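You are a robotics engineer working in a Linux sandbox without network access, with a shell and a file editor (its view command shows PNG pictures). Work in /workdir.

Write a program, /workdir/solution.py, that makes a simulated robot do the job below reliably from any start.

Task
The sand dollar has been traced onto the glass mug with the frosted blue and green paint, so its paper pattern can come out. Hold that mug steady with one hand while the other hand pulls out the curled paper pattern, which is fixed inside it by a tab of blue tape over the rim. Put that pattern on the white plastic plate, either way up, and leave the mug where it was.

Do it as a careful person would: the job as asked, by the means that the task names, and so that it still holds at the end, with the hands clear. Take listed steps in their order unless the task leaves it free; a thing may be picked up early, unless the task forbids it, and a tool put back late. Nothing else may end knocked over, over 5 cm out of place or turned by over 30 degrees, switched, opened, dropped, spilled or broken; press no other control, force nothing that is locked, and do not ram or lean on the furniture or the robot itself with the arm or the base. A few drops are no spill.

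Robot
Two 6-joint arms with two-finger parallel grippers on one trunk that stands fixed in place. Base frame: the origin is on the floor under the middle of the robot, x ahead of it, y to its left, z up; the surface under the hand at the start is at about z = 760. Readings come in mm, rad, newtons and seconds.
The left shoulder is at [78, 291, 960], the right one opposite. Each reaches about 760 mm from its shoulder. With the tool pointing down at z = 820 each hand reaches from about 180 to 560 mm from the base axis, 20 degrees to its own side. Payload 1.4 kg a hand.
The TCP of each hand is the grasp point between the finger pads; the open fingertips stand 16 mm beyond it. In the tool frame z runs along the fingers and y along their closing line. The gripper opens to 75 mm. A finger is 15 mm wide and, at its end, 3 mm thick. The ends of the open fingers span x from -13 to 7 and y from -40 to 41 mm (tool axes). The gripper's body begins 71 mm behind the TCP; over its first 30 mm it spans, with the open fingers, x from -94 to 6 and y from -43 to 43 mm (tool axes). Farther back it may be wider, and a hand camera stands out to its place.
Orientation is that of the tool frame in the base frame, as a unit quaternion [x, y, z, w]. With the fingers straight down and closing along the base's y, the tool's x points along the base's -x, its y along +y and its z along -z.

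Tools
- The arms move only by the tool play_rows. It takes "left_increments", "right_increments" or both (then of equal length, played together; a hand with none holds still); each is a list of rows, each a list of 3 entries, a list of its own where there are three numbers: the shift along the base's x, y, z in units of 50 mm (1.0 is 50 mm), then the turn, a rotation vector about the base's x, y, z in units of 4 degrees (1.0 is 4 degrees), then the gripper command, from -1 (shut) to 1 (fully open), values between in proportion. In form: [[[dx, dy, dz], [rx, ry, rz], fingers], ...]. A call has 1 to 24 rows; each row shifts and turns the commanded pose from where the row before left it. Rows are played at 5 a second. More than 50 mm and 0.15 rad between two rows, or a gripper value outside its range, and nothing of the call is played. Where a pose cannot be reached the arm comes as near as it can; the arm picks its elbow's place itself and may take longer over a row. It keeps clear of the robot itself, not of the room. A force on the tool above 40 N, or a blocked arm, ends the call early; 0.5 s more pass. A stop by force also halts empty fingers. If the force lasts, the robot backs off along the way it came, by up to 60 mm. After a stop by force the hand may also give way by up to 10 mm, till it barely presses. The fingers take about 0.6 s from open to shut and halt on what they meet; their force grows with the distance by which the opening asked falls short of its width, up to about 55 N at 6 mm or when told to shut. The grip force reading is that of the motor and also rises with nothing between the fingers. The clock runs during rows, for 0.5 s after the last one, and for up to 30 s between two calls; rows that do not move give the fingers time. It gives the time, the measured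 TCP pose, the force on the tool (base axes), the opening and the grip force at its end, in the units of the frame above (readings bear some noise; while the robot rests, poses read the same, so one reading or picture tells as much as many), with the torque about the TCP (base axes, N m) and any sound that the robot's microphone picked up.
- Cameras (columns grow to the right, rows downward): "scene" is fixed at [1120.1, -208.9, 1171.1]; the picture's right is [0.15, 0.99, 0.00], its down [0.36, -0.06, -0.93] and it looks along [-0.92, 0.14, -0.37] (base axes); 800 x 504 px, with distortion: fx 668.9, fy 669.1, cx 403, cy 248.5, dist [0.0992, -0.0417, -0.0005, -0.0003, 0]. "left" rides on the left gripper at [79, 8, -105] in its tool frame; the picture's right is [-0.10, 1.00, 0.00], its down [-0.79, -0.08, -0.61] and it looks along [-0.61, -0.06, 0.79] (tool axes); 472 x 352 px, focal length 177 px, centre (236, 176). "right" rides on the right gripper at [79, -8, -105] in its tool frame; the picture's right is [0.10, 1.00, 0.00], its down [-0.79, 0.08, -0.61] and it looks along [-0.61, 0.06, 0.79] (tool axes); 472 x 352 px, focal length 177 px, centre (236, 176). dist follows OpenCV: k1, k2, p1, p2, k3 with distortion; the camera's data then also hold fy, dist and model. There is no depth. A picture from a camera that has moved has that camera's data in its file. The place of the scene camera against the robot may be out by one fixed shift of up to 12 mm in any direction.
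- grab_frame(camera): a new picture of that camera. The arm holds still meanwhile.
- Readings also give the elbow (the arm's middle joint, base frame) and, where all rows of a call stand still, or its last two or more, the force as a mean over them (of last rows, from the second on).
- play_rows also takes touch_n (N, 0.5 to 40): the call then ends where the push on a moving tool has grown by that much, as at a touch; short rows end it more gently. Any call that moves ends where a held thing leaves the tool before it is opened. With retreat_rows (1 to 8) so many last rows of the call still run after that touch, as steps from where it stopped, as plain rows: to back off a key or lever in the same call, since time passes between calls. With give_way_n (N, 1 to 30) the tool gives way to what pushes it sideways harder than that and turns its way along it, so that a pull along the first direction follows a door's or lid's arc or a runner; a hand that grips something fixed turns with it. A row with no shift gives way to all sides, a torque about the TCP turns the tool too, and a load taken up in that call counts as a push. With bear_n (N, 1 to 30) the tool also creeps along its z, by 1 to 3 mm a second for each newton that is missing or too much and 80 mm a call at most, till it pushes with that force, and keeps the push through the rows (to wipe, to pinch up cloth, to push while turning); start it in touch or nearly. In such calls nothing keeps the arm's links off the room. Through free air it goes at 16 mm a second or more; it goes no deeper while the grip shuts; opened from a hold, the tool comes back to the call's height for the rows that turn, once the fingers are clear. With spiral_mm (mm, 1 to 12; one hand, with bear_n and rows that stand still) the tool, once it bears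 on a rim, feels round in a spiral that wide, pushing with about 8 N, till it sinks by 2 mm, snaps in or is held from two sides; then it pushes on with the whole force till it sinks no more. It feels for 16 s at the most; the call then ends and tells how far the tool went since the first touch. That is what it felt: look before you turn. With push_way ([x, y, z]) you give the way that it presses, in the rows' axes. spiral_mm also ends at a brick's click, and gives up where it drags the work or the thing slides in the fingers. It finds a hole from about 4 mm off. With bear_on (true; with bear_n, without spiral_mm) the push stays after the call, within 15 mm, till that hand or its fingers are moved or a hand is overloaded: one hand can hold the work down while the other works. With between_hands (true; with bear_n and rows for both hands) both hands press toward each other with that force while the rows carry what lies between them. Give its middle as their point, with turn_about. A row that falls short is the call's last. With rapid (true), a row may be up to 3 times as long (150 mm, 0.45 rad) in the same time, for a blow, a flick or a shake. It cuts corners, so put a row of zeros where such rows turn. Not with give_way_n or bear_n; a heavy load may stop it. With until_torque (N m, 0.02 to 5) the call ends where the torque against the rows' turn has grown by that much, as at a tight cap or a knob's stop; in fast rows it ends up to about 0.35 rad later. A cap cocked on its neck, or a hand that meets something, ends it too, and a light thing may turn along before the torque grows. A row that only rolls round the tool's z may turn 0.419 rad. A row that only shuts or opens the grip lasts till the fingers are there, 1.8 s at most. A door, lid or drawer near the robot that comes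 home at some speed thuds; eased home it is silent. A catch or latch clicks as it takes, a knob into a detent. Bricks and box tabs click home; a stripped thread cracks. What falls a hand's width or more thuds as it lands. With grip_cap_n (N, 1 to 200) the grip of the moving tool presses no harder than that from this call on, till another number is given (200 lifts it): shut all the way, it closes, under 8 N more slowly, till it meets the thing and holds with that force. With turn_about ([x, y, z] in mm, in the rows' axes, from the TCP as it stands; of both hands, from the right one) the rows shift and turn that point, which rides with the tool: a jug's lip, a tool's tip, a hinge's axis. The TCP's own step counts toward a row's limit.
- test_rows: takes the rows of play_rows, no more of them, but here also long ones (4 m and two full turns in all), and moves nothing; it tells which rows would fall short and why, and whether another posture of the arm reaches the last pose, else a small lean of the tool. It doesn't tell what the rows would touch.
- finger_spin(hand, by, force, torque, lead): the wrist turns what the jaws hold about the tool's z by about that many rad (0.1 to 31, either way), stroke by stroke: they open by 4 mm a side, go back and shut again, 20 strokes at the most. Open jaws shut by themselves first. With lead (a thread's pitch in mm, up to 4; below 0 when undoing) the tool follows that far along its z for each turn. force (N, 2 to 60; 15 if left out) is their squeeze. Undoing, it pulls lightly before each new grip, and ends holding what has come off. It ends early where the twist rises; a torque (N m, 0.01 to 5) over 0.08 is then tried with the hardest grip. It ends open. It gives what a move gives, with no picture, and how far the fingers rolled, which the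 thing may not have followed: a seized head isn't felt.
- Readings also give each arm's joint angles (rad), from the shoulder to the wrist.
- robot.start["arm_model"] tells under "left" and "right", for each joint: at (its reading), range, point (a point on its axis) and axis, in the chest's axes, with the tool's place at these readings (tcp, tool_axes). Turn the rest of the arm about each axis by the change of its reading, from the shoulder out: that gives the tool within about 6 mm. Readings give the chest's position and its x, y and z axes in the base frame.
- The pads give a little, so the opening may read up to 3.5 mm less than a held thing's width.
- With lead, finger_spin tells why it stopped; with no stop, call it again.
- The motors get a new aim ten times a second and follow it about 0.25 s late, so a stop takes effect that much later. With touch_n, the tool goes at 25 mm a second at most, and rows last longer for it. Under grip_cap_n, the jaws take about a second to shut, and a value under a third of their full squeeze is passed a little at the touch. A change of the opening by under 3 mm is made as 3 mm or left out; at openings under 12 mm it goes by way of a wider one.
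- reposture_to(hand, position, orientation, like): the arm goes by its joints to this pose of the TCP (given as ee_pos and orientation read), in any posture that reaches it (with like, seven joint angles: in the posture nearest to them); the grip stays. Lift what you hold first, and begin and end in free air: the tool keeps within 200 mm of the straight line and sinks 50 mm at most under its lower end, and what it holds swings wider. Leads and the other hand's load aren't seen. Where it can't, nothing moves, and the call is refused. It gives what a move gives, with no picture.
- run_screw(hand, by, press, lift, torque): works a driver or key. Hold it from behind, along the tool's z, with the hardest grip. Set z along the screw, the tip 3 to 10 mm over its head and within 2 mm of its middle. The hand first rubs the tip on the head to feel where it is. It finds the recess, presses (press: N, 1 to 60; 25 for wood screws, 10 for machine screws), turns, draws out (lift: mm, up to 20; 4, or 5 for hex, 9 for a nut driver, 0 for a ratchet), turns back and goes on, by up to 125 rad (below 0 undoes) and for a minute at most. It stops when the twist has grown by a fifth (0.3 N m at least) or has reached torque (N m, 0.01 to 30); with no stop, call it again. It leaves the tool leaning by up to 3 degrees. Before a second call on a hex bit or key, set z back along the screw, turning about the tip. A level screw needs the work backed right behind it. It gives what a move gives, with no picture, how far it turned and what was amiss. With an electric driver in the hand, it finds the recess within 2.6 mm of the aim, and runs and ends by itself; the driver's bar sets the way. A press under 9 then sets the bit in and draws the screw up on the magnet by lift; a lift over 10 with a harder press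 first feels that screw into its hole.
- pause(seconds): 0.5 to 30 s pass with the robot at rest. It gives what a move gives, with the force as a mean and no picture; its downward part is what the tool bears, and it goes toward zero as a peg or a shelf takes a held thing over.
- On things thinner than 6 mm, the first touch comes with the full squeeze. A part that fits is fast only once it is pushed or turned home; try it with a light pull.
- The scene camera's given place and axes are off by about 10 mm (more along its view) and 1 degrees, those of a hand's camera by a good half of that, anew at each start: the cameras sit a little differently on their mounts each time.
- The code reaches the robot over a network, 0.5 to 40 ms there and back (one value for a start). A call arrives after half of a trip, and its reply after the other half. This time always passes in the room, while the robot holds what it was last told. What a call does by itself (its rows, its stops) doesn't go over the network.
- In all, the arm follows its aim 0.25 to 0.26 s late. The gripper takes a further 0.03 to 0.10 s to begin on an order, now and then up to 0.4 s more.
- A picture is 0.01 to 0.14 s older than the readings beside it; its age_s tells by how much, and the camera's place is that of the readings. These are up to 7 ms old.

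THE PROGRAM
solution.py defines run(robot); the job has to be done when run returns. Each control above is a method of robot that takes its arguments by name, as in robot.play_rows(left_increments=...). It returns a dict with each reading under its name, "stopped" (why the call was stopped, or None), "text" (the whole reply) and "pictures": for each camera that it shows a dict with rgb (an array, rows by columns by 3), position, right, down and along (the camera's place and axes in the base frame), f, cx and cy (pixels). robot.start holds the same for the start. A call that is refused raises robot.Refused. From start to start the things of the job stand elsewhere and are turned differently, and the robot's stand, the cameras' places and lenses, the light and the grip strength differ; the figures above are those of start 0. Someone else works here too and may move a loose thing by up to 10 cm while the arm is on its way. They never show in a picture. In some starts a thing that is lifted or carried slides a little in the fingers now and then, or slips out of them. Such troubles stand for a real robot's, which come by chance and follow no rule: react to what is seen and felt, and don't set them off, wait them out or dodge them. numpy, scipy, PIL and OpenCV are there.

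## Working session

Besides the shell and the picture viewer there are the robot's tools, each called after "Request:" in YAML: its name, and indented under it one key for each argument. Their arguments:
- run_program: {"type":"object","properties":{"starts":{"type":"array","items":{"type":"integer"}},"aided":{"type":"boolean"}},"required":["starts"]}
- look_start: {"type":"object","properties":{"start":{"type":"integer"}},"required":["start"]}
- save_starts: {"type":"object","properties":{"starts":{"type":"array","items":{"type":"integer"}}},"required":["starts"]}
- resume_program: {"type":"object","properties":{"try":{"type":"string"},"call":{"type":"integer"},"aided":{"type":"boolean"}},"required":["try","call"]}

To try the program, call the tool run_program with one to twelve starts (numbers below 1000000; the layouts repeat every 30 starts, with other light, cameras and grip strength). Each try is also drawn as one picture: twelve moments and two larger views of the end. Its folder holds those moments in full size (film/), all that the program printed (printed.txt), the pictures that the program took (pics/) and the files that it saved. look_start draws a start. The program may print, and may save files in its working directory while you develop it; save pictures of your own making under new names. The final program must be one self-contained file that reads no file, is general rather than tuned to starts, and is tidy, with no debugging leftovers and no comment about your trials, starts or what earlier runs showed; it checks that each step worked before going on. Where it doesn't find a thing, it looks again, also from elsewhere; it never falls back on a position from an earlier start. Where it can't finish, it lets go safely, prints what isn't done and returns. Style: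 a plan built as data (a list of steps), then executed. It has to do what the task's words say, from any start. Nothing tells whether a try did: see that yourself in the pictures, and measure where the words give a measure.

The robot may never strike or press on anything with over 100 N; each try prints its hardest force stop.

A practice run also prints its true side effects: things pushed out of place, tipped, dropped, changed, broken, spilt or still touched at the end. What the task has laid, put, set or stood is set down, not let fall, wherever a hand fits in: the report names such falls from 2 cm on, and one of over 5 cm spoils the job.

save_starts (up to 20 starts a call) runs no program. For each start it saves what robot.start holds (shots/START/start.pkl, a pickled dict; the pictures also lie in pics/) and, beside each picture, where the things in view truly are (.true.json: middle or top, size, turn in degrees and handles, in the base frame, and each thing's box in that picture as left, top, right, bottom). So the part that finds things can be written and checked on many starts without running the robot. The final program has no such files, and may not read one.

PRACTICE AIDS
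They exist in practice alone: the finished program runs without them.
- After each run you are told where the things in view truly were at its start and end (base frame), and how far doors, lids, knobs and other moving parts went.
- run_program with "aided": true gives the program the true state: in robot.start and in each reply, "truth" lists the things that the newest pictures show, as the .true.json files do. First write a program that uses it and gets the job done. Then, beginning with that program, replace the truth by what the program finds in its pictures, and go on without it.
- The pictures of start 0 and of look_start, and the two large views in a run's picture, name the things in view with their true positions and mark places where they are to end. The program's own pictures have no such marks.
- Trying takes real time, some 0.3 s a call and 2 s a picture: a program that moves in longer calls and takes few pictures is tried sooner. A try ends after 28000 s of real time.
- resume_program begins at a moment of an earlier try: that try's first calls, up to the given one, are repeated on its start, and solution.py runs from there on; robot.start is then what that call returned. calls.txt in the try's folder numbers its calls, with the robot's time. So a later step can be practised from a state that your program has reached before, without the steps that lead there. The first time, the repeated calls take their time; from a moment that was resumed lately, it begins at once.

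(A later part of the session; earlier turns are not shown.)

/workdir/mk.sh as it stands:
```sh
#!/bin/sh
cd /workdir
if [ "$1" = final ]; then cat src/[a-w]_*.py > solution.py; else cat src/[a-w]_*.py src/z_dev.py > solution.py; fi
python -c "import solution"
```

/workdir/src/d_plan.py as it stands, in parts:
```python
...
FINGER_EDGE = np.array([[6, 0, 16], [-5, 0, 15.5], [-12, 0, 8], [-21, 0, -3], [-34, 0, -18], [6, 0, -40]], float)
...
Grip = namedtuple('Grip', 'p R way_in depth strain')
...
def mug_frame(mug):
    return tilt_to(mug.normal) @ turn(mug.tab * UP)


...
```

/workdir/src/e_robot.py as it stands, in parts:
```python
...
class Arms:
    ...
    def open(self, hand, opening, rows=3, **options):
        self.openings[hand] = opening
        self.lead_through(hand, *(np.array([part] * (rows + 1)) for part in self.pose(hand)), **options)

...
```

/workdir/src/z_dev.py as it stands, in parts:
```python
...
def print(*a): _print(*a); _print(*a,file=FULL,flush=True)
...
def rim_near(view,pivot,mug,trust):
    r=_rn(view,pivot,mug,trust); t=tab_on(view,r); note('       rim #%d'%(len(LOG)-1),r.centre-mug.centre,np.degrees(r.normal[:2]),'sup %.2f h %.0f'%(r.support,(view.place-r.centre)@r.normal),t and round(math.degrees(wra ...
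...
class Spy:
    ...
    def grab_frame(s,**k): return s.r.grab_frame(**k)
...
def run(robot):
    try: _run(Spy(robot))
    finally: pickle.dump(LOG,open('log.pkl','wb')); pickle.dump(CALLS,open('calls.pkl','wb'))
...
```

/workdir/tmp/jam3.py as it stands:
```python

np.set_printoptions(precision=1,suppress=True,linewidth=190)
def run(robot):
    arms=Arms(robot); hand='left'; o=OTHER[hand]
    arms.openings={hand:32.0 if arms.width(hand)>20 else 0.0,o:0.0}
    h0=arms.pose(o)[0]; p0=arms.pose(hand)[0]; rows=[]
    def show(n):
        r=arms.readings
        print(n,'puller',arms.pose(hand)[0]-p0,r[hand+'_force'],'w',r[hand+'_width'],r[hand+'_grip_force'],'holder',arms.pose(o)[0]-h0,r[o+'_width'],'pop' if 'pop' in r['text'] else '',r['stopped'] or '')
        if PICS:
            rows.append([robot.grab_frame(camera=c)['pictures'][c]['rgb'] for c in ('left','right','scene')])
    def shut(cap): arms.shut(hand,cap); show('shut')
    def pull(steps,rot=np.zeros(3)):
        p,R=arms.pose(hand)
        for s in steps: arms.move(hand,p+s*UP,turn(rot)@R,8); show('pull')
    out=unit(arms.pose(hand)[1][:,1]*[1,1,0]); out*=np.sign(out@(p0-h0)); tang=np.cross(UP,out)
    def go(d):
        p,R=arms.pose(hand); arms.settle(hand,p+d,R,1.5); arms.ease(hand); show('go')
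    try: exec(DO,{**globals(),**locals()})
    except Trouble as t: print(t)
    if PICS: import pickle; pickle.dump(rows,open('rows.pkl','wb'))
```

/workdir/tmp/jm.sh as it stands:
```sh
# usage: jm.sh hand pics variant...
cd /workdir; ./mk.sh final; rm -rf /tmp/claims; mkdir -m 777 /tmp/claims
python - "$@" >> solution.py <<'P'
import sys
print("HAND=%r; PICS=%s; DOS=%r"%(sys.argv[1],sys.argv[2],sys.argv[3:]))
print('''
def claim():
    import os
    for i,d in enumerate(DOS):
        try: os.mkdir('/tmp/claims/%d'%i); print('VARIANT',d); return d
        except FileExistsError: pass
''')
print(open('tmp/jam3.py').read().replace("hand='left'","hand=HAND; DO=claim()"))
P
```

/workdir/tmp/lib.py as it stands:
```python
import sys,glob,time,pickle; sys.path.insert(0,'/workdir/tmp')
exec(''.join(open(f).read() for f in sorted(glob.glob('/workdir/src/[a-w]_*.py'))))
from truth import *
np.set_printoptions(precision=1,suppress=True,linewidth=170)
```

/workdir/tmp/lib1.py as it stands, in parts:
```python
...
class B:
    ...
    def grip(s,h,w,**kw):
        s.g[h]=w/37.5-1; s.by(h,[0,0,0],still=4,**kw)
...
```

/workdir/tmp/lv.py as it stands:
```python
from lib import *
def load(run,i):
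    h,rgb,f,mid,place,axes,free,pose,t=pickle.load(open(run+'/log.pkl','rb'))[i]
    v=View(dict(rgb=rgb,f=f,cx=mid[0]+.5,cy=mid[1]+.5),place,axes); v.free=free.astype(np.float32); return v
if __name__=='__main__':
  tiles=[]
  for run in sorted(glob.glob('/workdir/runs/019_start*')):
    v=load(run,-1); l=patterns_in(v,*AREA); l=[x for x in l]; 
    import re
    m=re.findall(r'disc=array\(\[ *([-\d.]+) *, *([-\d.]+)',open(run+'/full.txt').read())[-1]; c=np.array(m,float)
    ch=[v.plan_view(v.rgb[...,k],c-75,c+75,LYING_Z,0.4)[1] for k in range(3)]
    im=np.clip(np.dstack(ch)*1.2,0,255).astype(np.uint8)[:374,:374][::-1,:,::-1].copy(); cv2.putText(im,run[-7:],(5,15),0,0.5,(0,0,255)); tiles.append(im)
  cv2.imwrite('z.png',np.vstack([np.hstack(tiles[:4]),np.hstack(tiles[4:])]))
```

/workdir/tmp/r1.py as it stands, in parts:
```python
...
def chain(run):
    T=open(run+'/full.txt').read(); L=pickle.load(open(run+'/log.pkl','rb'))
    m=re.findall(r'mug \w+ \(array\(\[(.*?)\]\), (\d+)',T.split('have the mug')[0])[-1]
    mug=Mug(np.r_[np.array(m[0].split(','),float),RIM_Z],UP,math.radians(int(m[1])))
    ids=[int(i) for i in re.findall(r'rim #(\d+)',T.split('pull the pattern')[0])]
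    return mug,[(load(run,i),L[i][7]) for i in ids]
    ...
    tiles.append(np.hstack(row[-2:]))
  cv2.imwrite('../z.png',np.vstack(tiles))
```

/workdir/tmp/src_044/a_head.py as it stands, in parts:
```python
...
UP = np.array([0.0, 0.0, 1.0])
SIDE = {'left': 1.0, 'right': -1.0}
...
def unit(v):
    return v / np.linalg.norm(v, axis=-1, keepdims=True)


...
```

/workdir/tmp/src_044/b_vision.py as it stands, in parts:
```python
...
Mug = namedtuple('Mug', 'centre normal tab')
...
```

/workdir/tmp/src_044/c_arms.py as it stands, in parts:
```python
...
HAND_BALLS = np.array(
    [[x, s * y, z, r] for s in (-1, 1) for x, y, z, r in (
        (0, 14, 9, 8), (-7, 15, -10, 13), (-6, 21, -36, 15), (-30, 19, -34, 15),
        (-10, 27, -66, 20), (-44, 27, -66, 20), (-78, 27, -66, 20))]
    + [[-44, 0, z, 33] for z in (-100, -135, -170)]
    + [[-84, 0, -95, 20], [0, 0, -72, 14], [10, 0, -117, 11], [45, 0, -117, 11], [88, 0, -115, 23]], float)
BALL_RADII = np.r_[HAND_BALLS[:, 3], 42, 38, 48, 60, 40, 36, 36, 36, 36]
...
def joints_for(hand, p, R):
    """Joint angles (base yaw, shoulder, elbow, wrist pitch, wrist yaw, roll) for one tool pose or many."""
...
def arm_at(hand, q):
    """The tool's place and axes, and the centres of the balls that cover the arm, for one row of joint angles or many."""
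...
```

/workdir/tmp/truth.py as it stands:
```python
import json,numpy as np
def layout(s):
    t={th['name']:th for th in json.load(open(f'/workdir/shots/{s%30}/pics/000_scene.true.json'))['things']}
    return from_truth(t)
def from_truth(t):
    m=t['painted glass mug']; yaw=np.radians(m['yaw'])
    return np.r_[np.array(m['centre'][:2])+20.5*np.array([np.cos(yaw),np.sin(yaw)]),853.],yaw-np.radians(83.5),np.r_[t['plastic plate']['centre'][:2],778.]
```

```bash
cd /workdir/tmp; python - <<'E'
from lib import *
C=pickle.load(open('../runs/055_start7050/calls.pkl','rb'))
for k,r in C:
    if 70<r['time_s']<81: print(r['time_s'],[l for l in r['text'].split('\n') if not l.startswith(('left_','right_','chest'))])
for k,r in C:
    if 73<r['time_s']<75:
        B={h:arm_at(h,joints_for(h,np.array(r[h+'_ee_pos']),Rotation.from_quat(r[h+'_orientation']).as_matrix()))[2] for h in SIDE}
        D=np.linalg.norm(B['left'][:,None]-B['right'],axis=-1)-BALL_RADII[:,None]-BALL_RADII
        for n in np.argsort(D.ravel())[:6]: print(np.unravel_index(n,D.shape),D.ravel()[n])
print(HAND_BALLS)
E
cat > depths.py <<'E'
from lib import *
from lv import load
import os
from multiprocessing import Pool
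def one(a):
    run,(h,i,seen,grip,pivot,(p,R),ow)=a; seen=Mug(*seen); grip=Grip(*grip)
    v=load(run,i); H=(v.place-seen.centre)@seen.normal
    ring=rim_near(v,pivot,seen,0.25); m=Mug(ring.centre,ring.normal,seen.tab)
    F=mug_frame(m); loc=(p-m.centre)@F; loc0=(p-seen.centre)@mug_frame(seen)
    o=unit(grip.p*[1,1,0]); T=np.c_[o,np.cross(UP,o),UP]
    tips=((FINGER_EDGE@R.T+p-m.centre)@F)[:,2].min()
    return '%s %s %s lean %3d h %4.0f sup %.2f  err(out,tan,up) %s  of which seen %s depth %.1f'%(run[-9:],h[0],'PULL' if ow<9 else 'hold',round(math.degrees(math.asin(-grip.R[2,0]))),H,ring.support,(loc-grip.p)@T,(loc-loc0)@T,-tips)
if __name__=='__main__':
    jobs=[(run,d) for run in sorted(sum((glob.glob('/workdir/runs/%s_start*'%p) for p in sys.argv[1:]),[])) for d in pickle.load(open(run+'/depths.pkl','rb'))]
    print('\n'.join(sorted(Pool(4).map(one,jobs),key=lambda s:s[12:16])))
E
python depths.py 055
```

```text
70.4 ['time_s: 70.4', "left joints allow a turn about the tool's z of: [0.524, -0.524]"]
74.4 ['time_s: 74.4', 'left hand out of reach, approached as far as the arm can: row 3 (row 3: the arm would meet the other arm; short by 5.0 mm and 0.0 rad)', "left joints allow a turn about the tool's z of: [0.0, -0.524]"]
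75.2 ['time_s: 75.2', 'left hand out of reach, approached as far as the arm can: row 1 (row 1: the arm would meet the other arm; short by 7.0 mm and 0.017 rad)', "left joints allow a turn about the tool's z of: [0.0, -0.524]"]
75.9 ['time_s: 75.9', 'left hand out of reach, approached as far as the arm can: row 1 (row 1: the arm would meet the other arm; short by 5.0 mm and 0.0 rad)', "left joints allow a turn about the tool's z of: [0.0, -0.524]"]
76.6 ['time_s: 76.6', 'left hand out of reach, approached as far as the arm can: row 1 (row 1: the arm would meet the other arm; short by 3.0 mm and 0.0 rad)', "left joints allow a turn about the tool's z of: [0.0, -0.524]"]
77.8 ['time_s: 77.8', "left joints allow a turn about the tool's z of: [0.0, -0.524]"]
79.7 ['time_s: 79.7', "left joints allow a turn about the tool's z of: [1.745, -0.524]"]
(np.int64(22), np.int64(17)) 9.75900320143532
(np.int64(22), np.int64(13)) 14.169681266221602
(np.int64(5), np.int64(13)) 18.98685876613998
(np.int64(22), np.int64(22)) 20.432969696762626
(np.int64(4), np.int64(12)) 23.316235068645476
(np.int64(14), np.int64(13)) 25.966079963156915
[[   0.  -14.    9.    8.]
 [  -7.  -15.  -10.   13.]
 [  -6.  -21.  -36.   15.]
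 [ -30.  -19.  -34.   15.]
 [ -10.  -27.  -66.   20.]
 [ -44.  -27.  -66.   20.]
 [ -78.  -27.  -66.   20.]
 [   0.   14.    9.    8.]
 [  -7.   15.  -10.   13.]
 [  -6.   21.  -36.   15.]
 [ -30.   19.  -34.   15.]
 [ -10.   27.  -66.   20.]
 [ -44.   27.  -66.   20.]
 [ -78.   27.  -66.   20.]
 [ -44.    0. -100.   33.]
 [ -44.    0. -135.   33.]
 [ -44.    0. -170.   33.]
 [ -84.    0.  -95.   20.]
 [   0.    0.  -72.   14.]
 [  10.    0. -117.   11.]
 [  45.    0. -117.   11.]
 [  88.    0. -115.   23.]]
start7033 l PULL lean  54 h   -8 sup 0.37  err(out,tan,up) [-5.7  3.4 -0.6]  of which seen [-5.   3.8 -1.8] depth 18.3
start7050 r PULL lean  48 h    3 sup 0.50  err(out,tan,up) [-0.8 -1.3 -2.1]  of which seen [-1.  -2.6  1.1] depth 18.8
start7051 r PULL lean  42 h   19 sup 0.39  err(out,tan,up) [ 4.1 -1.   0.6]  of which seen [ 5.3 -1.7 -1. ] depth 16.5
start7053 r PULL lean  42 h   23 sup 0.40  err(out,tan,up) [-0.8  0.8 -0.8]  of which seen [-1.4  0.3 -0.3] depth 17.6
start7057 l PULL lean  24 h   54 sup 0.55  err(out,tan,up) [0.8 0.2 0. ]  of which seen [ 1.2 -0.  -0.2] depth 17.0
start7060 l PULL lean  18 h   76 sup 0.50  err(out,tan,up) [-1.1  1.4 -1.4]  of which seen [-0.4  1.8 -0.4] depth 18.4
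start7063 l PULL lean  54 h   -6 sup 0.33  err(out,tan,up) [-4.3  0.7 -1.6]  of which seen [-3.4  1.4 -0.9] depth 18.9
start7065 r PULL lean  42 h   25 sup 0.48  err(out,tan,up) [ 0.9  1.6 -1.4]  of which seen [ 0.7 -0.9 -0.3] depth 18.3
start7075 r PULL lean  48 h   13 sup 0.33  err(out,tan,up) [4.  2.4 1.3]  of which seen [2.9 0.2 2.7] depth 15.3
start7075 l PULL lean -10 h  116 sup 0.60  err(out,tan,up) [ 2.9 -2.3 -1.3]  of which seen [ 2.8 -2.4  0.2] depth 18.3
start7075 r PULL lean  42 h   28 sup 0.32  err(out,tan,up) [-2.4 -2.   1.4]  of which seen [-1.7 -1.2  0.3] depth 15.3
start7083 r PULL lean  42 h   24 sup 0.43  err(out,tan,up) [ 2.1 -0.5  2.6]  of which seen [2.  0.9 0.6] depth 14.4
start7093 l PULL lean  54 h   -4 sup 0.43  err(out,tan,up) [ 3.6 -3.   1.9]  of which seen [ 3.  -2.5  0.8] depth 15.5
start7105 r PULL lean  42 h   31 sup 0.40  err(out,tan,up) [-3.7  0.1  0.5]  of which seen [-2.  -1.2 -0.8] depth 16.6
start7033 r hold lean  38 h   34 sup 0.38  err(out,tan,up) [ 0.9 -1.9  1.2]  of which seen [-0.  -0.8 -0.5] depth 15.8
start7050 r hold lean  54 h   -6 sup 0.28  err(out,tan,up) [ 4.7 -2.2  0.7]  of which seen [ 4.8 -1.3 -1. ] depth 16.4
start7050 l hold lean -10 h  111 sup 0.68  err(out,tan,up) [-3.1  0.3 -2.3]  of which seen [-1.3  0.5 -0.7] depth 19.3
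start7051 l hold lean  58 h  -17 sup 0.38  err(out,tan,up) [8.9 0.2 1.3]  of which seen [ 7.2  0.4 -1.1] depth 15.9
start7053 l hold lean  62 h  -20 sup 0.35  err(out,tan,up) [ 5.9 -0.1  0.7]  of which seen [7.  0.1 0.9] depth 16.7
start7057 r hold lean  58 h  -13 sup 0.40  err(out,tan,up) [-1.6 -0.5 -0.2]  of which seen [-0.4 -1.7 -1.9] depth 17.3
start7060 r hold lean  66 h  -31 sup 0.35  err(out,tan,up) [ 0.7 -5.6 -0.4]  of which seen [-0.9 -5.8  0.2] depth 17.4
start7063 r hold lean  38 h   35 sup 0.36  err(out,tan,up) [-0.2 -1.1  0.4]  of which seen [-0.4 -0.6 -0.7] depth 16.6
start7065 l hold lean  34 h   30 sup 0.42  err(out,tan,up) [-2.5  0.   0. ]  of which seen [-1.6  0.1  0.8] depth 16.8
start7075 l hold lean  22 h   70 sup 0.56  err(out,tan,up) [ 1.1 -1.6 -0.2]  of which seen [ 1.5 -1.9  0.2] depth 17.2
start7075 l hold lean -10 h  120 sup 0.65  err(out,tan,up) [1.9 0.1 1.5]  of which seen [ 2.7  0.2 -0.7] depth 15.6
start7075 l hold lean  22 h   68 sup 0.66  err(out,tan,up) [ 1.7 -2.  -2.6]  of which seen [ 1.4 -2.6 -0.1] depth 19.6
start7083 l hold lean  62 h  -17 sup 0.33  err(out,tan,up) [-3.4 -1.1  4.1]  of which seen [-4.1 -1.2  3.1] depth 13.3
start7093 r hold lean  38 h   26 sup 0.37  err(out,tan,up) [-0.9  1.6 -0.3]  of which seen [-1.   0.4 -1.4] depth 17.2
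start7105 l hold lean  22 h   70 sup 0.54  err(out,tan,up) [ 0.1 -2.  -1. ]  of which seen [ 0.9 -3.3  0.6] depth 18.0
start7105 l hold lean -10 h  125 sup 0.74  err(out,tan,up) [2.4 0.3 2.7]  of which seen [ 2.1 -0.  -0.3] depth 14.3
start7105 l hold lean  22 h   73 sup 0.69  err(out,tan,up) [ 1.3 -1.5  1.3]  of which seen [ 1.8 -1.9 -0.1] depth 15.7
```

```bash
cd /workdir; grep -n "" runs/055_start7075/calls.txt | sed -n 50,66p; python - <<'E'
s=open('tmp/jam3.py').read()
s=s.replace("""        if PICS:
            rows""","""        if PICS==2:
            t={x['name']:x for x in robot.grab_frame(camera=o)['truth']}
            a,b=t.get('taped pattern'),t.get('painted glass mug')
            if n=='s': print(a,b)
            if a and b: d=np.subtract(a['centre'],b['centre']); print('      pattern-mug out %.1f tan %.1f up %.1f yaw %.1f'%(d@out,d@tang,d[2],a['yaw']-b['yaw']),a.get('size'),b['centre'])
        elif PICS:
            rows""")
s=s.replace("    def go(d):","    def to(w): arms.open(hand,w); show('to %s'%w)\n    def go(d):")
open('tmp/jam3.py','w').write(s)
E
python - <<'E'
import pickle
C=pickle.load(open('/workdir/runs/055_start7075/calls.pkl','rb'))
for k,r in C:
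    if 108<r['time_s']<116: print(r['time_s'],list(k),r['right_width'])
E
sh tmp/jm.sh right 2 "show('s'); shut(7.5); pull([9,18,27])" "show('s'); [to(w) for w in (24,20,16,12.5,9)]; pull([9,18,27])"
```

```text
50:50 103.8 s grab_frame
51:51 107.7 s play_rows
52:52 108.5 s play_rows
53:53 109.2 s play_rows
54:54 109.9 s play_rows
55:55 109.9 s grab_frame
56:56 113.5 s play_rows
57:57 114.9 s play_rows
58:58 117.0 s play_rows
59:59 118.7 s play_rows
60:60 120.9 s play_rows
61:61 122.2 s play_rows
62:62 124.1 s play_rows
63:63 127.7 s play_rows
64:64 127.7 s grab_frame
65:65 130.0 s play_rows
66:66 130.0 s grab_frame
108.5 ['right_increments'] 32.2
109.2 ['right_increments'] 32.2
109.9 ['right_increments'] 32.2
113.5 ['right_increments', 'grip_cap_n'] 10.0
114.9 ['right_increments'] 10.0
```

Request:
resume_program:
  try: "055_start7075"
  call: 55
  aided: true

```text
start 7075: the program ran to its end; ended at 117 s after 11 calls; force stops 0; side effects: mug is still touched; pattern is still touched; picture: runs/056_start7075/film.png
truly, at the start (base frame, mm): painted glass mug middle [520.0, 215.0, 807.0], turned -75.0 degrees; taped pattern middle [490.0, 170.0, 822.0], turned -75.0 degrees; plastic plate middle [428.0, -200.0, 769.0], turned -59.0 degrees
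truly, at the end (base frame, mm): painted glass mug middle [459.0, 202.0, 807.0], turned -93.0 degrees; taped pattern middle [418.0, 172.0, 849.0], turned -95.0 degrees; plastic plate middle [428.0, -200.0, 769.0], turned -59.0 degrees; masking tape roll middle [741.0, 309.0, 772.0], turned -65.0 degrees; primer cap middle [808.0, 272.0, 841.0], turned -6.0 degrees; primer bottle middle [808.0, 272.0, 803.0], turned -6.0 degrees; soft-grip flat brush middle [800.0, 15.0, 765.0], turned 18.0 degrees; soft-grip round brush middle [799.0, 2.0, 764.0], turned 22.0 degrees; paper towel middle [812.0, -17.0, 761.0], its own corners [[681.0, 11.0, 761.0], [737.0, -128.0, 761.0], [943.0, -45.0, 761.0], [887.0, 93.0, 761.0]], 100% lying open; spare pattern middle [870.0, 267.0, 760.0], its own corners [[830.0, 250.0, 760.0], [869.0, 224.0, 760.0], [909.0, 285.0, 760.0], [871.0, 311.0, 760.0]], 100% lying open; sand dollar pattern middle [875.0, 256.0, 761.0], its own corners [[832.0, 252.0, 761.0], [860.0, 215.0, 761.0], [918.0, 259.0, 761.0], [890.0, 296.0, 761.0]], 100% lying open; blue-stained cup middle [813.0, -127.0, 820.0], turned -90.0 degrees
truly, parts that move: grey bottle flip lid turns from 0 (shut) to 150 (open) degrees: -0 at the start, -0 to -0 on the way, -0 at the end
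VARIANT show('s'); shut(7.5); pull([9,18,27])
s puller [0. 0. 0.] [-1.5, -2.1, -0.5] w 32.2 0.0 holder [0. 0. 0.] 5.5  
{'name': 'taped pattern', 'centre': [418.0, 171.0, 822.0], 'size': [56.0, 41.0, 77.0], 'yaw': -93.0, 'tilt': 1, 'foot_top_z': [783.0, 860.0]} {'name': 'painted glass mug', 'centre': [460.0, 204.0, 807.0], 'size': [153.0, 112.0, 94.0], 'yaw': -93.0, 'tilt': 1, 'foot_top_z': [759.0, 855.0]}
      pattern-mug out 41.6 tan 33.5 up 15.0 yaw 0.0 [56.0, 41.0, 77.0] [460.0, 204.0, 807.0]
shut puller [-0.2  1.3  2.4] [-0.6, -0.9, 0.2] w 10.0 22.2 holder [0.  0.  0.1] 5.5 pop 
      pattern-mug out 40.6 tan 32.5 up 11.0 yaw -2.0 [56.0, 41.0, 77.0] [460.0, 204.0, 807.0]
pull puller [0.9 1.4 6.9] [-1.0, -0.8, -2.8] w 9.8 21.5 holder [0.  0.  0.1] 5.5  
      pattern-mug out 40.6 tan 32.5 up 14.0 yaw -2.0 [56.0, 41.0, 77.0] [460.0, 204.0, 807.0]
pull puller [-0.4 -0.5 12.6] [3.2, 4.6, -3.6] w 9.8 22.3 holder [-0.9 -1.1  0.5] 5.5  
      pattern-mug out 40.6 tan 32.5 up 20.0 yaw -2.0 [56.0, 41.0, 77.0] [459.0, 202.0, 807.0]
pull puller [-0.8  1.4 35.2] [0.7, 1.6, -1.7] w 9.6 20.8 holder [-0.9 -1.   0.4] 5.5  
      pattern-mug out 40.7 tan 30.5 up 42.0 yaw -2.0 [56.0, 41.0, 77.0] [459.0, 202.0, 807.0]
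```

Request:
resume_program:
  try: "055_start7075"
  call: 55
  aided: true

```text
start 7075: the program ran to its end; ended at 121 s after 19 calls; force stops 0; side effects: mug is still touched; pattern is still touched; picture: runs/057_start7075/film.png
truly, at the start (base frame, mm): painted glass mug middle [520.0, 215.0, 807.0], turned -75.0 degrees; taped pattern middle [490.0, 170.0, 822.0], turned -75.0 degrees; plastic plate middle [428.0, -200.0, 769.0], turned -59.0 degrees
truly, at the end (base frame, mm): painted glass mug middle [459.0, 203.0, 807.0], turned -93.0 degrees; taped pattern middle [417.0, 173.0, 850.0], turned -96.0 degrees; plastic plate middle [428.0, -200.0, 769.0], turned -59.0 degrees; masking tape roll middle [741.0, 309.0, 772.0], turned -65.0 degrees; primer cap middle [808.0, 272.0, 841.0], turned -6.0 degrees; primer bottle middle [808.0, 272.0, 803.0], turned -6.0 degrees; soft-grip flat brush middle [800.0, 15.0, 765.0], turned 18.0 degrees; soft-grip round brush middle [799.0, 2.0, 764.0], turned 22.0 degrees; paper towel middle [812.0, -17.0, 761.0], its own corners [[681.0, 11.0, 761.0], [737.0, -128.0, 761.0], [943.0, -45.0, 761.0], [887.0, 93.0, 761.0]], 100% lying open; spare pattern middle [870.0, 267.0, 760.0], its own corners [[830.0, 250.0, 760.0], [869.0, 224.0, 760.0], [909.0, 285.0, 760.0], [871.0, 311.0, 760.0]], 100% lying open; sand dollar pattern middle [875.0, 256.0, 761.0], its own corners [[832.0, 252.0, 761.0], [860.0, 215.0, 761.0], [918.0, 259.0, 761.0], [890.0, 296.0, 761.0]], 100% lying open; blue-stained cup middle [813.0, -127.0, 820.0], turned -90.0 degrees
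VARIANT show('s'); [to(w) for w in (24,20,16,12.5,9)]; pull([9,18,27])
s puller [0. 0. 0.] [-2.5, -2.8, 0.1] w 32.2 0.0 holder [0. 0. 0.] 5.5  
{'name': 'taped pattern', 'centre': [418.0, 171.0, 822.0], 'size': [56.0, 41.0, 77.0], 'yaw': -93.0, 'tilt': 1, 'foot_top_z': [783.0, 860.0]} {'name': 'painted glass mug', 'centre': [460.0, 204.0, 807.0], 'size': [153.0, 112.0, 94.0], 'yaw': -93.0, 'tilt': 1, 'foot_top_z': [759.0, 855.0]}
      pattern-mug out 41.6 tan 33.5 up 15.0 yaw 0.0 [56.0, 41.0, 77.0] [460.0, 204.0, 807.0]
to 24 puller [-0.2  0.5  1.5] [-2.8, -3.1, -0.7] w 24.1 0.1 holder [0. 0. 0.] 5.5  
      pattern-mug out 41.6 tan 33.5 up 15.0 yaw 0.0 [56.0, 41.0, 77.0] [460.0, 204.0, 807.0]
to 20 puller [-0.3  0.6  1.5] [-2.3, -2.5, -0.1] w 20.2 0.0 holder [0.  0.  0.1] 5.5  
      pattern-mug out 41.6 tan 33.5 up 15.0 yaw 0.0 [56.0, 41.0, 77.0] [460.0, 204.0, 807.0]
to 16 puller [-0.5  0.6  2. ] [-2.5, -3.5, -0.2] w 16.2 0.1 holder [0.  0.  0.1] 5.5 pop 
      pattern-mug out 40.6 tan 33.5 up 11.0 yaw 0.0 [56.0, 41.0, 77.0] [460.0, 204.0, 807.0]
to 12.5 puller [-0.8  0.9  2.1] [-1.6, -1.8, 0.1] w 12.2 0.0 holder [-0.1  0.   0.1] 5.5  
      pattern-mug out 37.6 tan 33.4 up 12.0 yaw 0.0 [56.0, 41.0, 77.0] [460.0, 204.0, 807.0]
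to 9 puller [-1.   1.2  2.6] [0.1, 0.3, 0.3] w 10.0 20.9 holder [0.  0.  0.1] 5.5  
      pattern-mug out 40.6 tan 32.5 up 11.0 yaw -2.0 [56.0, 41.0, 77.0] [460.0, 204.0, 807.0]
pull puller [0.4 1.7 6.7] [0.2, 1.2, -2.5] w 9.9 19.4 holder [0.  0.  0.1] 5.5  
      pattern-mug out 40.6 tan 32.5 up 14.0 yaw -2.0 [56.0, 41.0, 77.0] [460.0, 204.0, 807.0]
pull puller [-0.3 -0.9 16.4] [3.2, 3.4, -2.8] w 9.9 19.4 holder [-1.2 -0.9  0.6] 5.5  
      pattern-mug out 40.6 tan 33.5 up 23.0 yaw -2.0 [56.0, 41.0, 77.0] [459.0, 203.0, 807.0]
pull puller [-1.9  2.2 36.7] [6.2, 5.6, -1.6] w 9.3 57.4 holder [-1.2 -0.9  0.6] 5.5  
      pattern-mug out 41.7 tan 30.5 up 43.0 yaw -3.0 [56.0, 41.0, 77.0] [459.0, 203.0, 807.0]
```

```bash
cd /workdir; sed -i "s/            if n=='s': print(a,b)//" tmp/jam3.py; sh tmp/jm.sh right 2 "go(3*out); shut(7.5); pull([9,18,27])" "go(6*out); shut(7.5); pull([9,18,27])" "go(9*out); shut(7.5); pull([9,18,27])"
```

```text
(no output)
```

Request:
resume_program:
  try: "055_start7075"
  call: 55
  aided: true

```text
start 7075: the program ran to its end; ended at 121 s after 16 calls; force stops 0; side effects: mug is still touched; pattern is still touched; picture: runs/058_start7075/film.png
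truly, at the start (base frame, mm): painted glass mug middle [520.0, 215.0, 807.0], turned -75.0 degrees; taped pattern middle [490.0, 170.0, 822.0], turned -75.0 degrees; plastic plate middle [428.0, -200.0, 769.0], turned -59.0 degrees
truly, at the end (base frame, mm): painted glass mug middle [459.0, 203.0, 807.0], turned -93.0 degrees; taped pattern middle [417.0, 175.0, 852.0], turned -98.0 degrees; plastic plate middle [428.0, -200.0, 769.0], turned -59.0 degrees; masking tape roll middle [741.0, 309.0, 772.0], turned -65.0 degrees; primer cap middle [808.0, 272.0, 841.0], turned -6.0 degrees; primer bottle middle [808.0, 272.0, 803.0], turned -6.0 degrees; soft-grip flat brush middle [800.0, 15.0, 765.0], turned 18.0 degrees; soft-grip round brush middle [799.0, 2.0, 764.0], turned 22.0 degrees; paper towel middle [812.0, -17.0, 761.0], its own corners [[681.0, 11.0, 761.0], [737.0, -128.0, 761.0], [943.0, -45.0, 761.0], [887.0, 93.0, 761.0]], 100% lying open; spare pattern middle [870.0, 267.0, 760.0], its own corners [[830.0, 250.0, 760.0], [869.0, 224.0, 760.0], [909.0, 285.0, 760.0], [871.0, 311.0, 760.0]], 100% lying open; sand dollar pattern middle [875.0, 256.0, 761.0], its own corners [[832.0, 252.0, 761.0], [860.0, 215.0, 761.0], [918.0, 259.0, 761.0], [890.0, 296.0, 761.0]], 100% lying open; blue-stained cup middle [813.0, -127.0, 820.0], turned -90.0 degrees
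VARIANT go(3*out); shut(7.5); pull([9,18,27])
go puller [-4.3 -1.1 -1.3] [-3.4, -4.0, -1.4] w 32.2 0.1 holder [-0.1  0.   0.1] 5.5  
      pattern-mug out 41.6 tan 33.5 up 15.0 yaw 0.0 [56.0, 41.0, 77.0] [460.0, 204.0, 807.0]
shut puller [-1.4  1.9  1.9] [0.5, 0.6, -0.5] w 9.8 25.8 holder [-0.3 -0.1  0.1] 5.5 pop 
      pattern-mug out 41.7 tan 30.5 up 16.0 yaw -6.0 [56.0, 41.0, 77.0] [460.0, 204.0, 807.0]
pull puller [-1.4  1.   6.2] [-1.0, -1.3, -3.0] w 9.8 25.4 holder [-0.7 -0.8  0.6] 5.5  
      pattern-mug out 40.7 tan 30.5 up 20.0 yaw -6.0 [56.0, 41.0, 77.0] [459.0, 203.0, 807.0]
pull puller [-2.1  2.1 19.1] [1.0, -0.1, -2.7] w 9.6 24.7 holder [-0.6 -0.8  0.6] 5.5  
      pattern-mug out 41.7 tan 30.5 up 32.0 yaw -6.0 [56.0, 41.0, 77.0] [459.0, 203.0, 807.0]
pull puller [ 1.6  1.8 32.5] [6.0, 7.1, -0.9] w 9.4 23.4 holder [-0.7 -0.8  0.6] 5.5  
      pattern-mug out 41.7 tan 28.5 up 45.0 yaw -5.0 [56.0, 41.0, 77.0] [459.0, 203.0, 807.0]
```

Request:
resume_program:
  try: "055_start7075"
  call: 55
  aided: true

```text
start 7075: the program ran to its end; ended at 120 s after 15 calls; force stops 0; side effects: mug is still touched; pattern is still touched; picture: runs/059_start7075/film.png
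truly, at the start (base frame, mm): painted glass mug middle [520.0, 215.0, 807.0], turned -75.0 degrees; taped pattern middle [490.0, 170.0, 822.0], turned -75.0 degrees; plastic plate middle [428.0, -200.0, 769.0], turned -59.0 degrees
truly, at the end (base frame, mm): painted glass mug middle [458.0, 204.0, 807.0], turned -93.0 degrees; taped pattern middle [416.0, 174.0, 848.0], turned -98.0 degrees; plastic plate middle [428.0, -200.0, 769.0], turned -59.0 degrees; masking tape roll middle [741.0, 309.0, 772.0], turned -65.0 degrees; primer cap middle [808.0, 272.0, 841.0], turned -6.0 degrees; primer bottle middle [808.0, 272.0, 803.0], turned -6.0 degrees; soft-grip flat brush middle [800.0, 15.0, 765.0], turned 18.0 degrees; soft-grip round brush middle [799.0, 2.0, 764.0], turned 22.0 degrees; paper towel middle [812.0, -17.0, 761.0], its own corners [[681.0, 11.0, 761.0], [737.0, -128.0, 761.0], [943.0, -45.0, 761.0], [887.0, 93.0, 761.0]], 100% lying open; spare pattern middle [870.0, 267.0, 760.0], its own corners [[830.0, 250.0, 760.0], [869.0, 224.0, 760.0], [909.0, 285.0, 760.0], [871.0, 311.0, 760.0]], 100% lying open; blue-stained cup middle [813.0, -127.0, 820.0], turned -90.0 degrees
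VARIANT go(6*out); shut(7.5); pull([9,18,27])
go puller [-8.  -0.5 -1.8] [3.9, 4.4, 0.7] w 32.2 0.1 holder [0.  0.  0.1] 5.5  
      pattern-mug out 41.6 tan 33.5 up 15.0 yaw 0.0 [56.0, 41.0, 77.0] [460.0, 204.0, 807.0]
shut puller [-3.   1.2  0.5] [-0.5, -0.5, -2.1] w 9.8 21.4 holder [-1.9 -0.3  0. ] 5.5 pop 
      pattern-mug out 40.7 tan 31.5 up 14.0 yaw -5.0 [56.0, 41.0, 77.0] [458.0, 204.0, 807.0]
pull puller [-3.3  1.3  6.2] [6.7, 7.9, -3.5] w 9.8 21.6 holder [-2.  -0.4  0. ] 5.5  
      pattern-mug out 41.7 tan 31.5 up 18.0 yaw -5.0 [56.0, 41.0, 77.0] [458.0, 204.0, 807.0]
pull puller [-1.9 -0.5 19.5] [-0.1, 0.6, -2.0] w 9.6 21.2 holder [-2.1 -0.4  0. ] 5.5  
      pattern-mug out 41.6 tan 32.5 up 32.0 yaw -5.0 [56.0, 41.0, 77.0] [458.0, 204.0, 807.0]
pull puller [-3.3  2.1 28.8] [0.7, -0.6, -2.3] w 9.4 21.2 holder [-2.1 -0.4  0. ] 5.5  
      pattern-mug out 41.7 tan 30.5 up 41.0 yaw -5.0 [56.0, 41.0, 77.0] [458.0, 204.0, 807.0]
```

Request:
resume_program:
  try: "055_start7075"
  call: 55
  aided: true

```text
start 7075: the program ran to its end; ended at 120 s after 15 calls; force stops 0; side effects: mug is still touched; pattern is still touched; picture: runs/060_start7075/film.png
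truly, at the start (base frame, mm): painted glass mug middle [520.0, 215.0, 807.0], turned -75.0 degrees; taped pattern middle [490.0, 170.0, 822.0], turned -75.0 degrees; plastic plate middle [428.0, -200.0, 769.0], turned -59.0 degrees
truly, at the end (base frame, mm): painted glass mug middle [458.0, 204.0, 807.0], turned -93.0 degrees; taped pattern middle [415.0, 172.0, 846.0], turned -98.0 degrees; plastic plate middle [428.0, -200.0, 769.0], turned -59.0 degrees; masking tape roll middle [741.0, 309.0, 772.0], turned -65.0 degrees; primer cap middle [808.0, 272.0, 841.0], turned -6.0 degrees; primer bottle middle [808.0, 272.0, 803.0], turned -6.0 degrees; soft-grip flat brush middle [800.0, 15.0, 765.0], turned 18.0 degrees; soft-grip round brush middle [799.0, 2.0, 764.0], turned 22.0 degrees; paper towel middle [812.0, -17.0, 761.0], its own corners [[681.0, 11.0, 761.0], [737.0, -128.0, 761.0], [943.0, -45.0, 761.0], [887.0, 93.0, 761.0]], 100% lying open; spare pattern middle [870.0, 267.0, 760.0], its own corners [[830.0, 250.0, 760.0], [869.0, 224.0, 760.0], [909.0, 285.0, 760.0], [871.0, 311.0, 760.0]], 100% lying open; blue-stained cup middle [813.0, -127.0, 820.0], turned -90.0 degrees
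VARIANT go(9*out); shut(7.5); pull([9,18,27])
go puller [-11.2  -0.3   1. ] [6.2, 7.1, -0.3] w 32.2 0.0 holder [-0.1  0.   0.1] 5.5  
      pattern-mug out 41.6 tan 33.5 up 15.0 yaw 0.0 [56.0, 41.0, 77.0] [460.0, 204.0, 807.0]
shut puller [-6.2 -0.2  1.7] [0.1, -0.1, -0.8] w 11.2 4.5 holder [-2.  -0.3  0. ] 5.5 pop 
      pattern-mug out 41.6 tan 32.5 up 12.0 yaw -3.0 [56.0, 41.0, 77.0] [458.0, 204.0, 807.0]
pull puller [-4.6  0.6  8.5] [1.0, 1.0, -3.3] w 10.0 21.2 holder [-2.2 -0.3  0. ] 5.5  
      pattern-mug out 41.7 tan 31.5 up 18.0 yaw -5.0 [56.0, 41.0, 77.0] [458.0, 204.0, 807.0]
pull puller [-5.3  0.2 23.1] [5.0, 4.0, -1.4] w 10.0 20.9 holder [-2.2 -0.3  0. ] 5.5  
      pattern-mug out 42.6 tan 32.5 up 32.0 yaw -5.0 [56.0, 41.0, 77.0] [458.0, 204.0, 807.0]
pull puller [-4.8 -0.4 30. ] [8.1, 8.1, -1.6] w 10.0 20.8 holder [-2.2 -0.3  0. ] 5.5  
      pattern-mug out 42.6 tan 32.5 up 39.0 yaw -5.0 [56.0, 41.0, 77.0] [458.0, 204.0, 807.0]
```

```bash
cd /workdir/tmp; python - <<'E'
from lib import *
tiles=[]
for run in sorted(glob.glob('../runs/055_start*')):
    L=pickle.load(open(run+'/log.pkl','rb')); D=pickle.load(open(run+'/depths.pkl','rb'))
    d=[x for x in D if x[-1]<9][-1]; h,i=d[0],d[1]
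    col=[]
    for j in (i,i+1):
        im=L[j][1][120:200,205:275,::-1]
        im=np.clip((im/255.)**0.7*255,0,255).astype(np.uint8)
        im=cv2.resize(im,None,fx=4.5,fy=4.5,interpolation=cv2.INTER_CUBIC)[::-1,::-1].copy(); cv2.putText(im,run[-4:]+' %d'%round(math.degrees(math.asin(-d[3][1][2,0]))),(5,20),0,0.6,(0,0,255),2); col.append(im)
    tiles.append(np.vstack(col))
cv2.imwrite('../z.png',np.vstack([np.hstack(tiles[:6]),np.hstack(tiles[6:])]))
E
```

```text
(no output)
```

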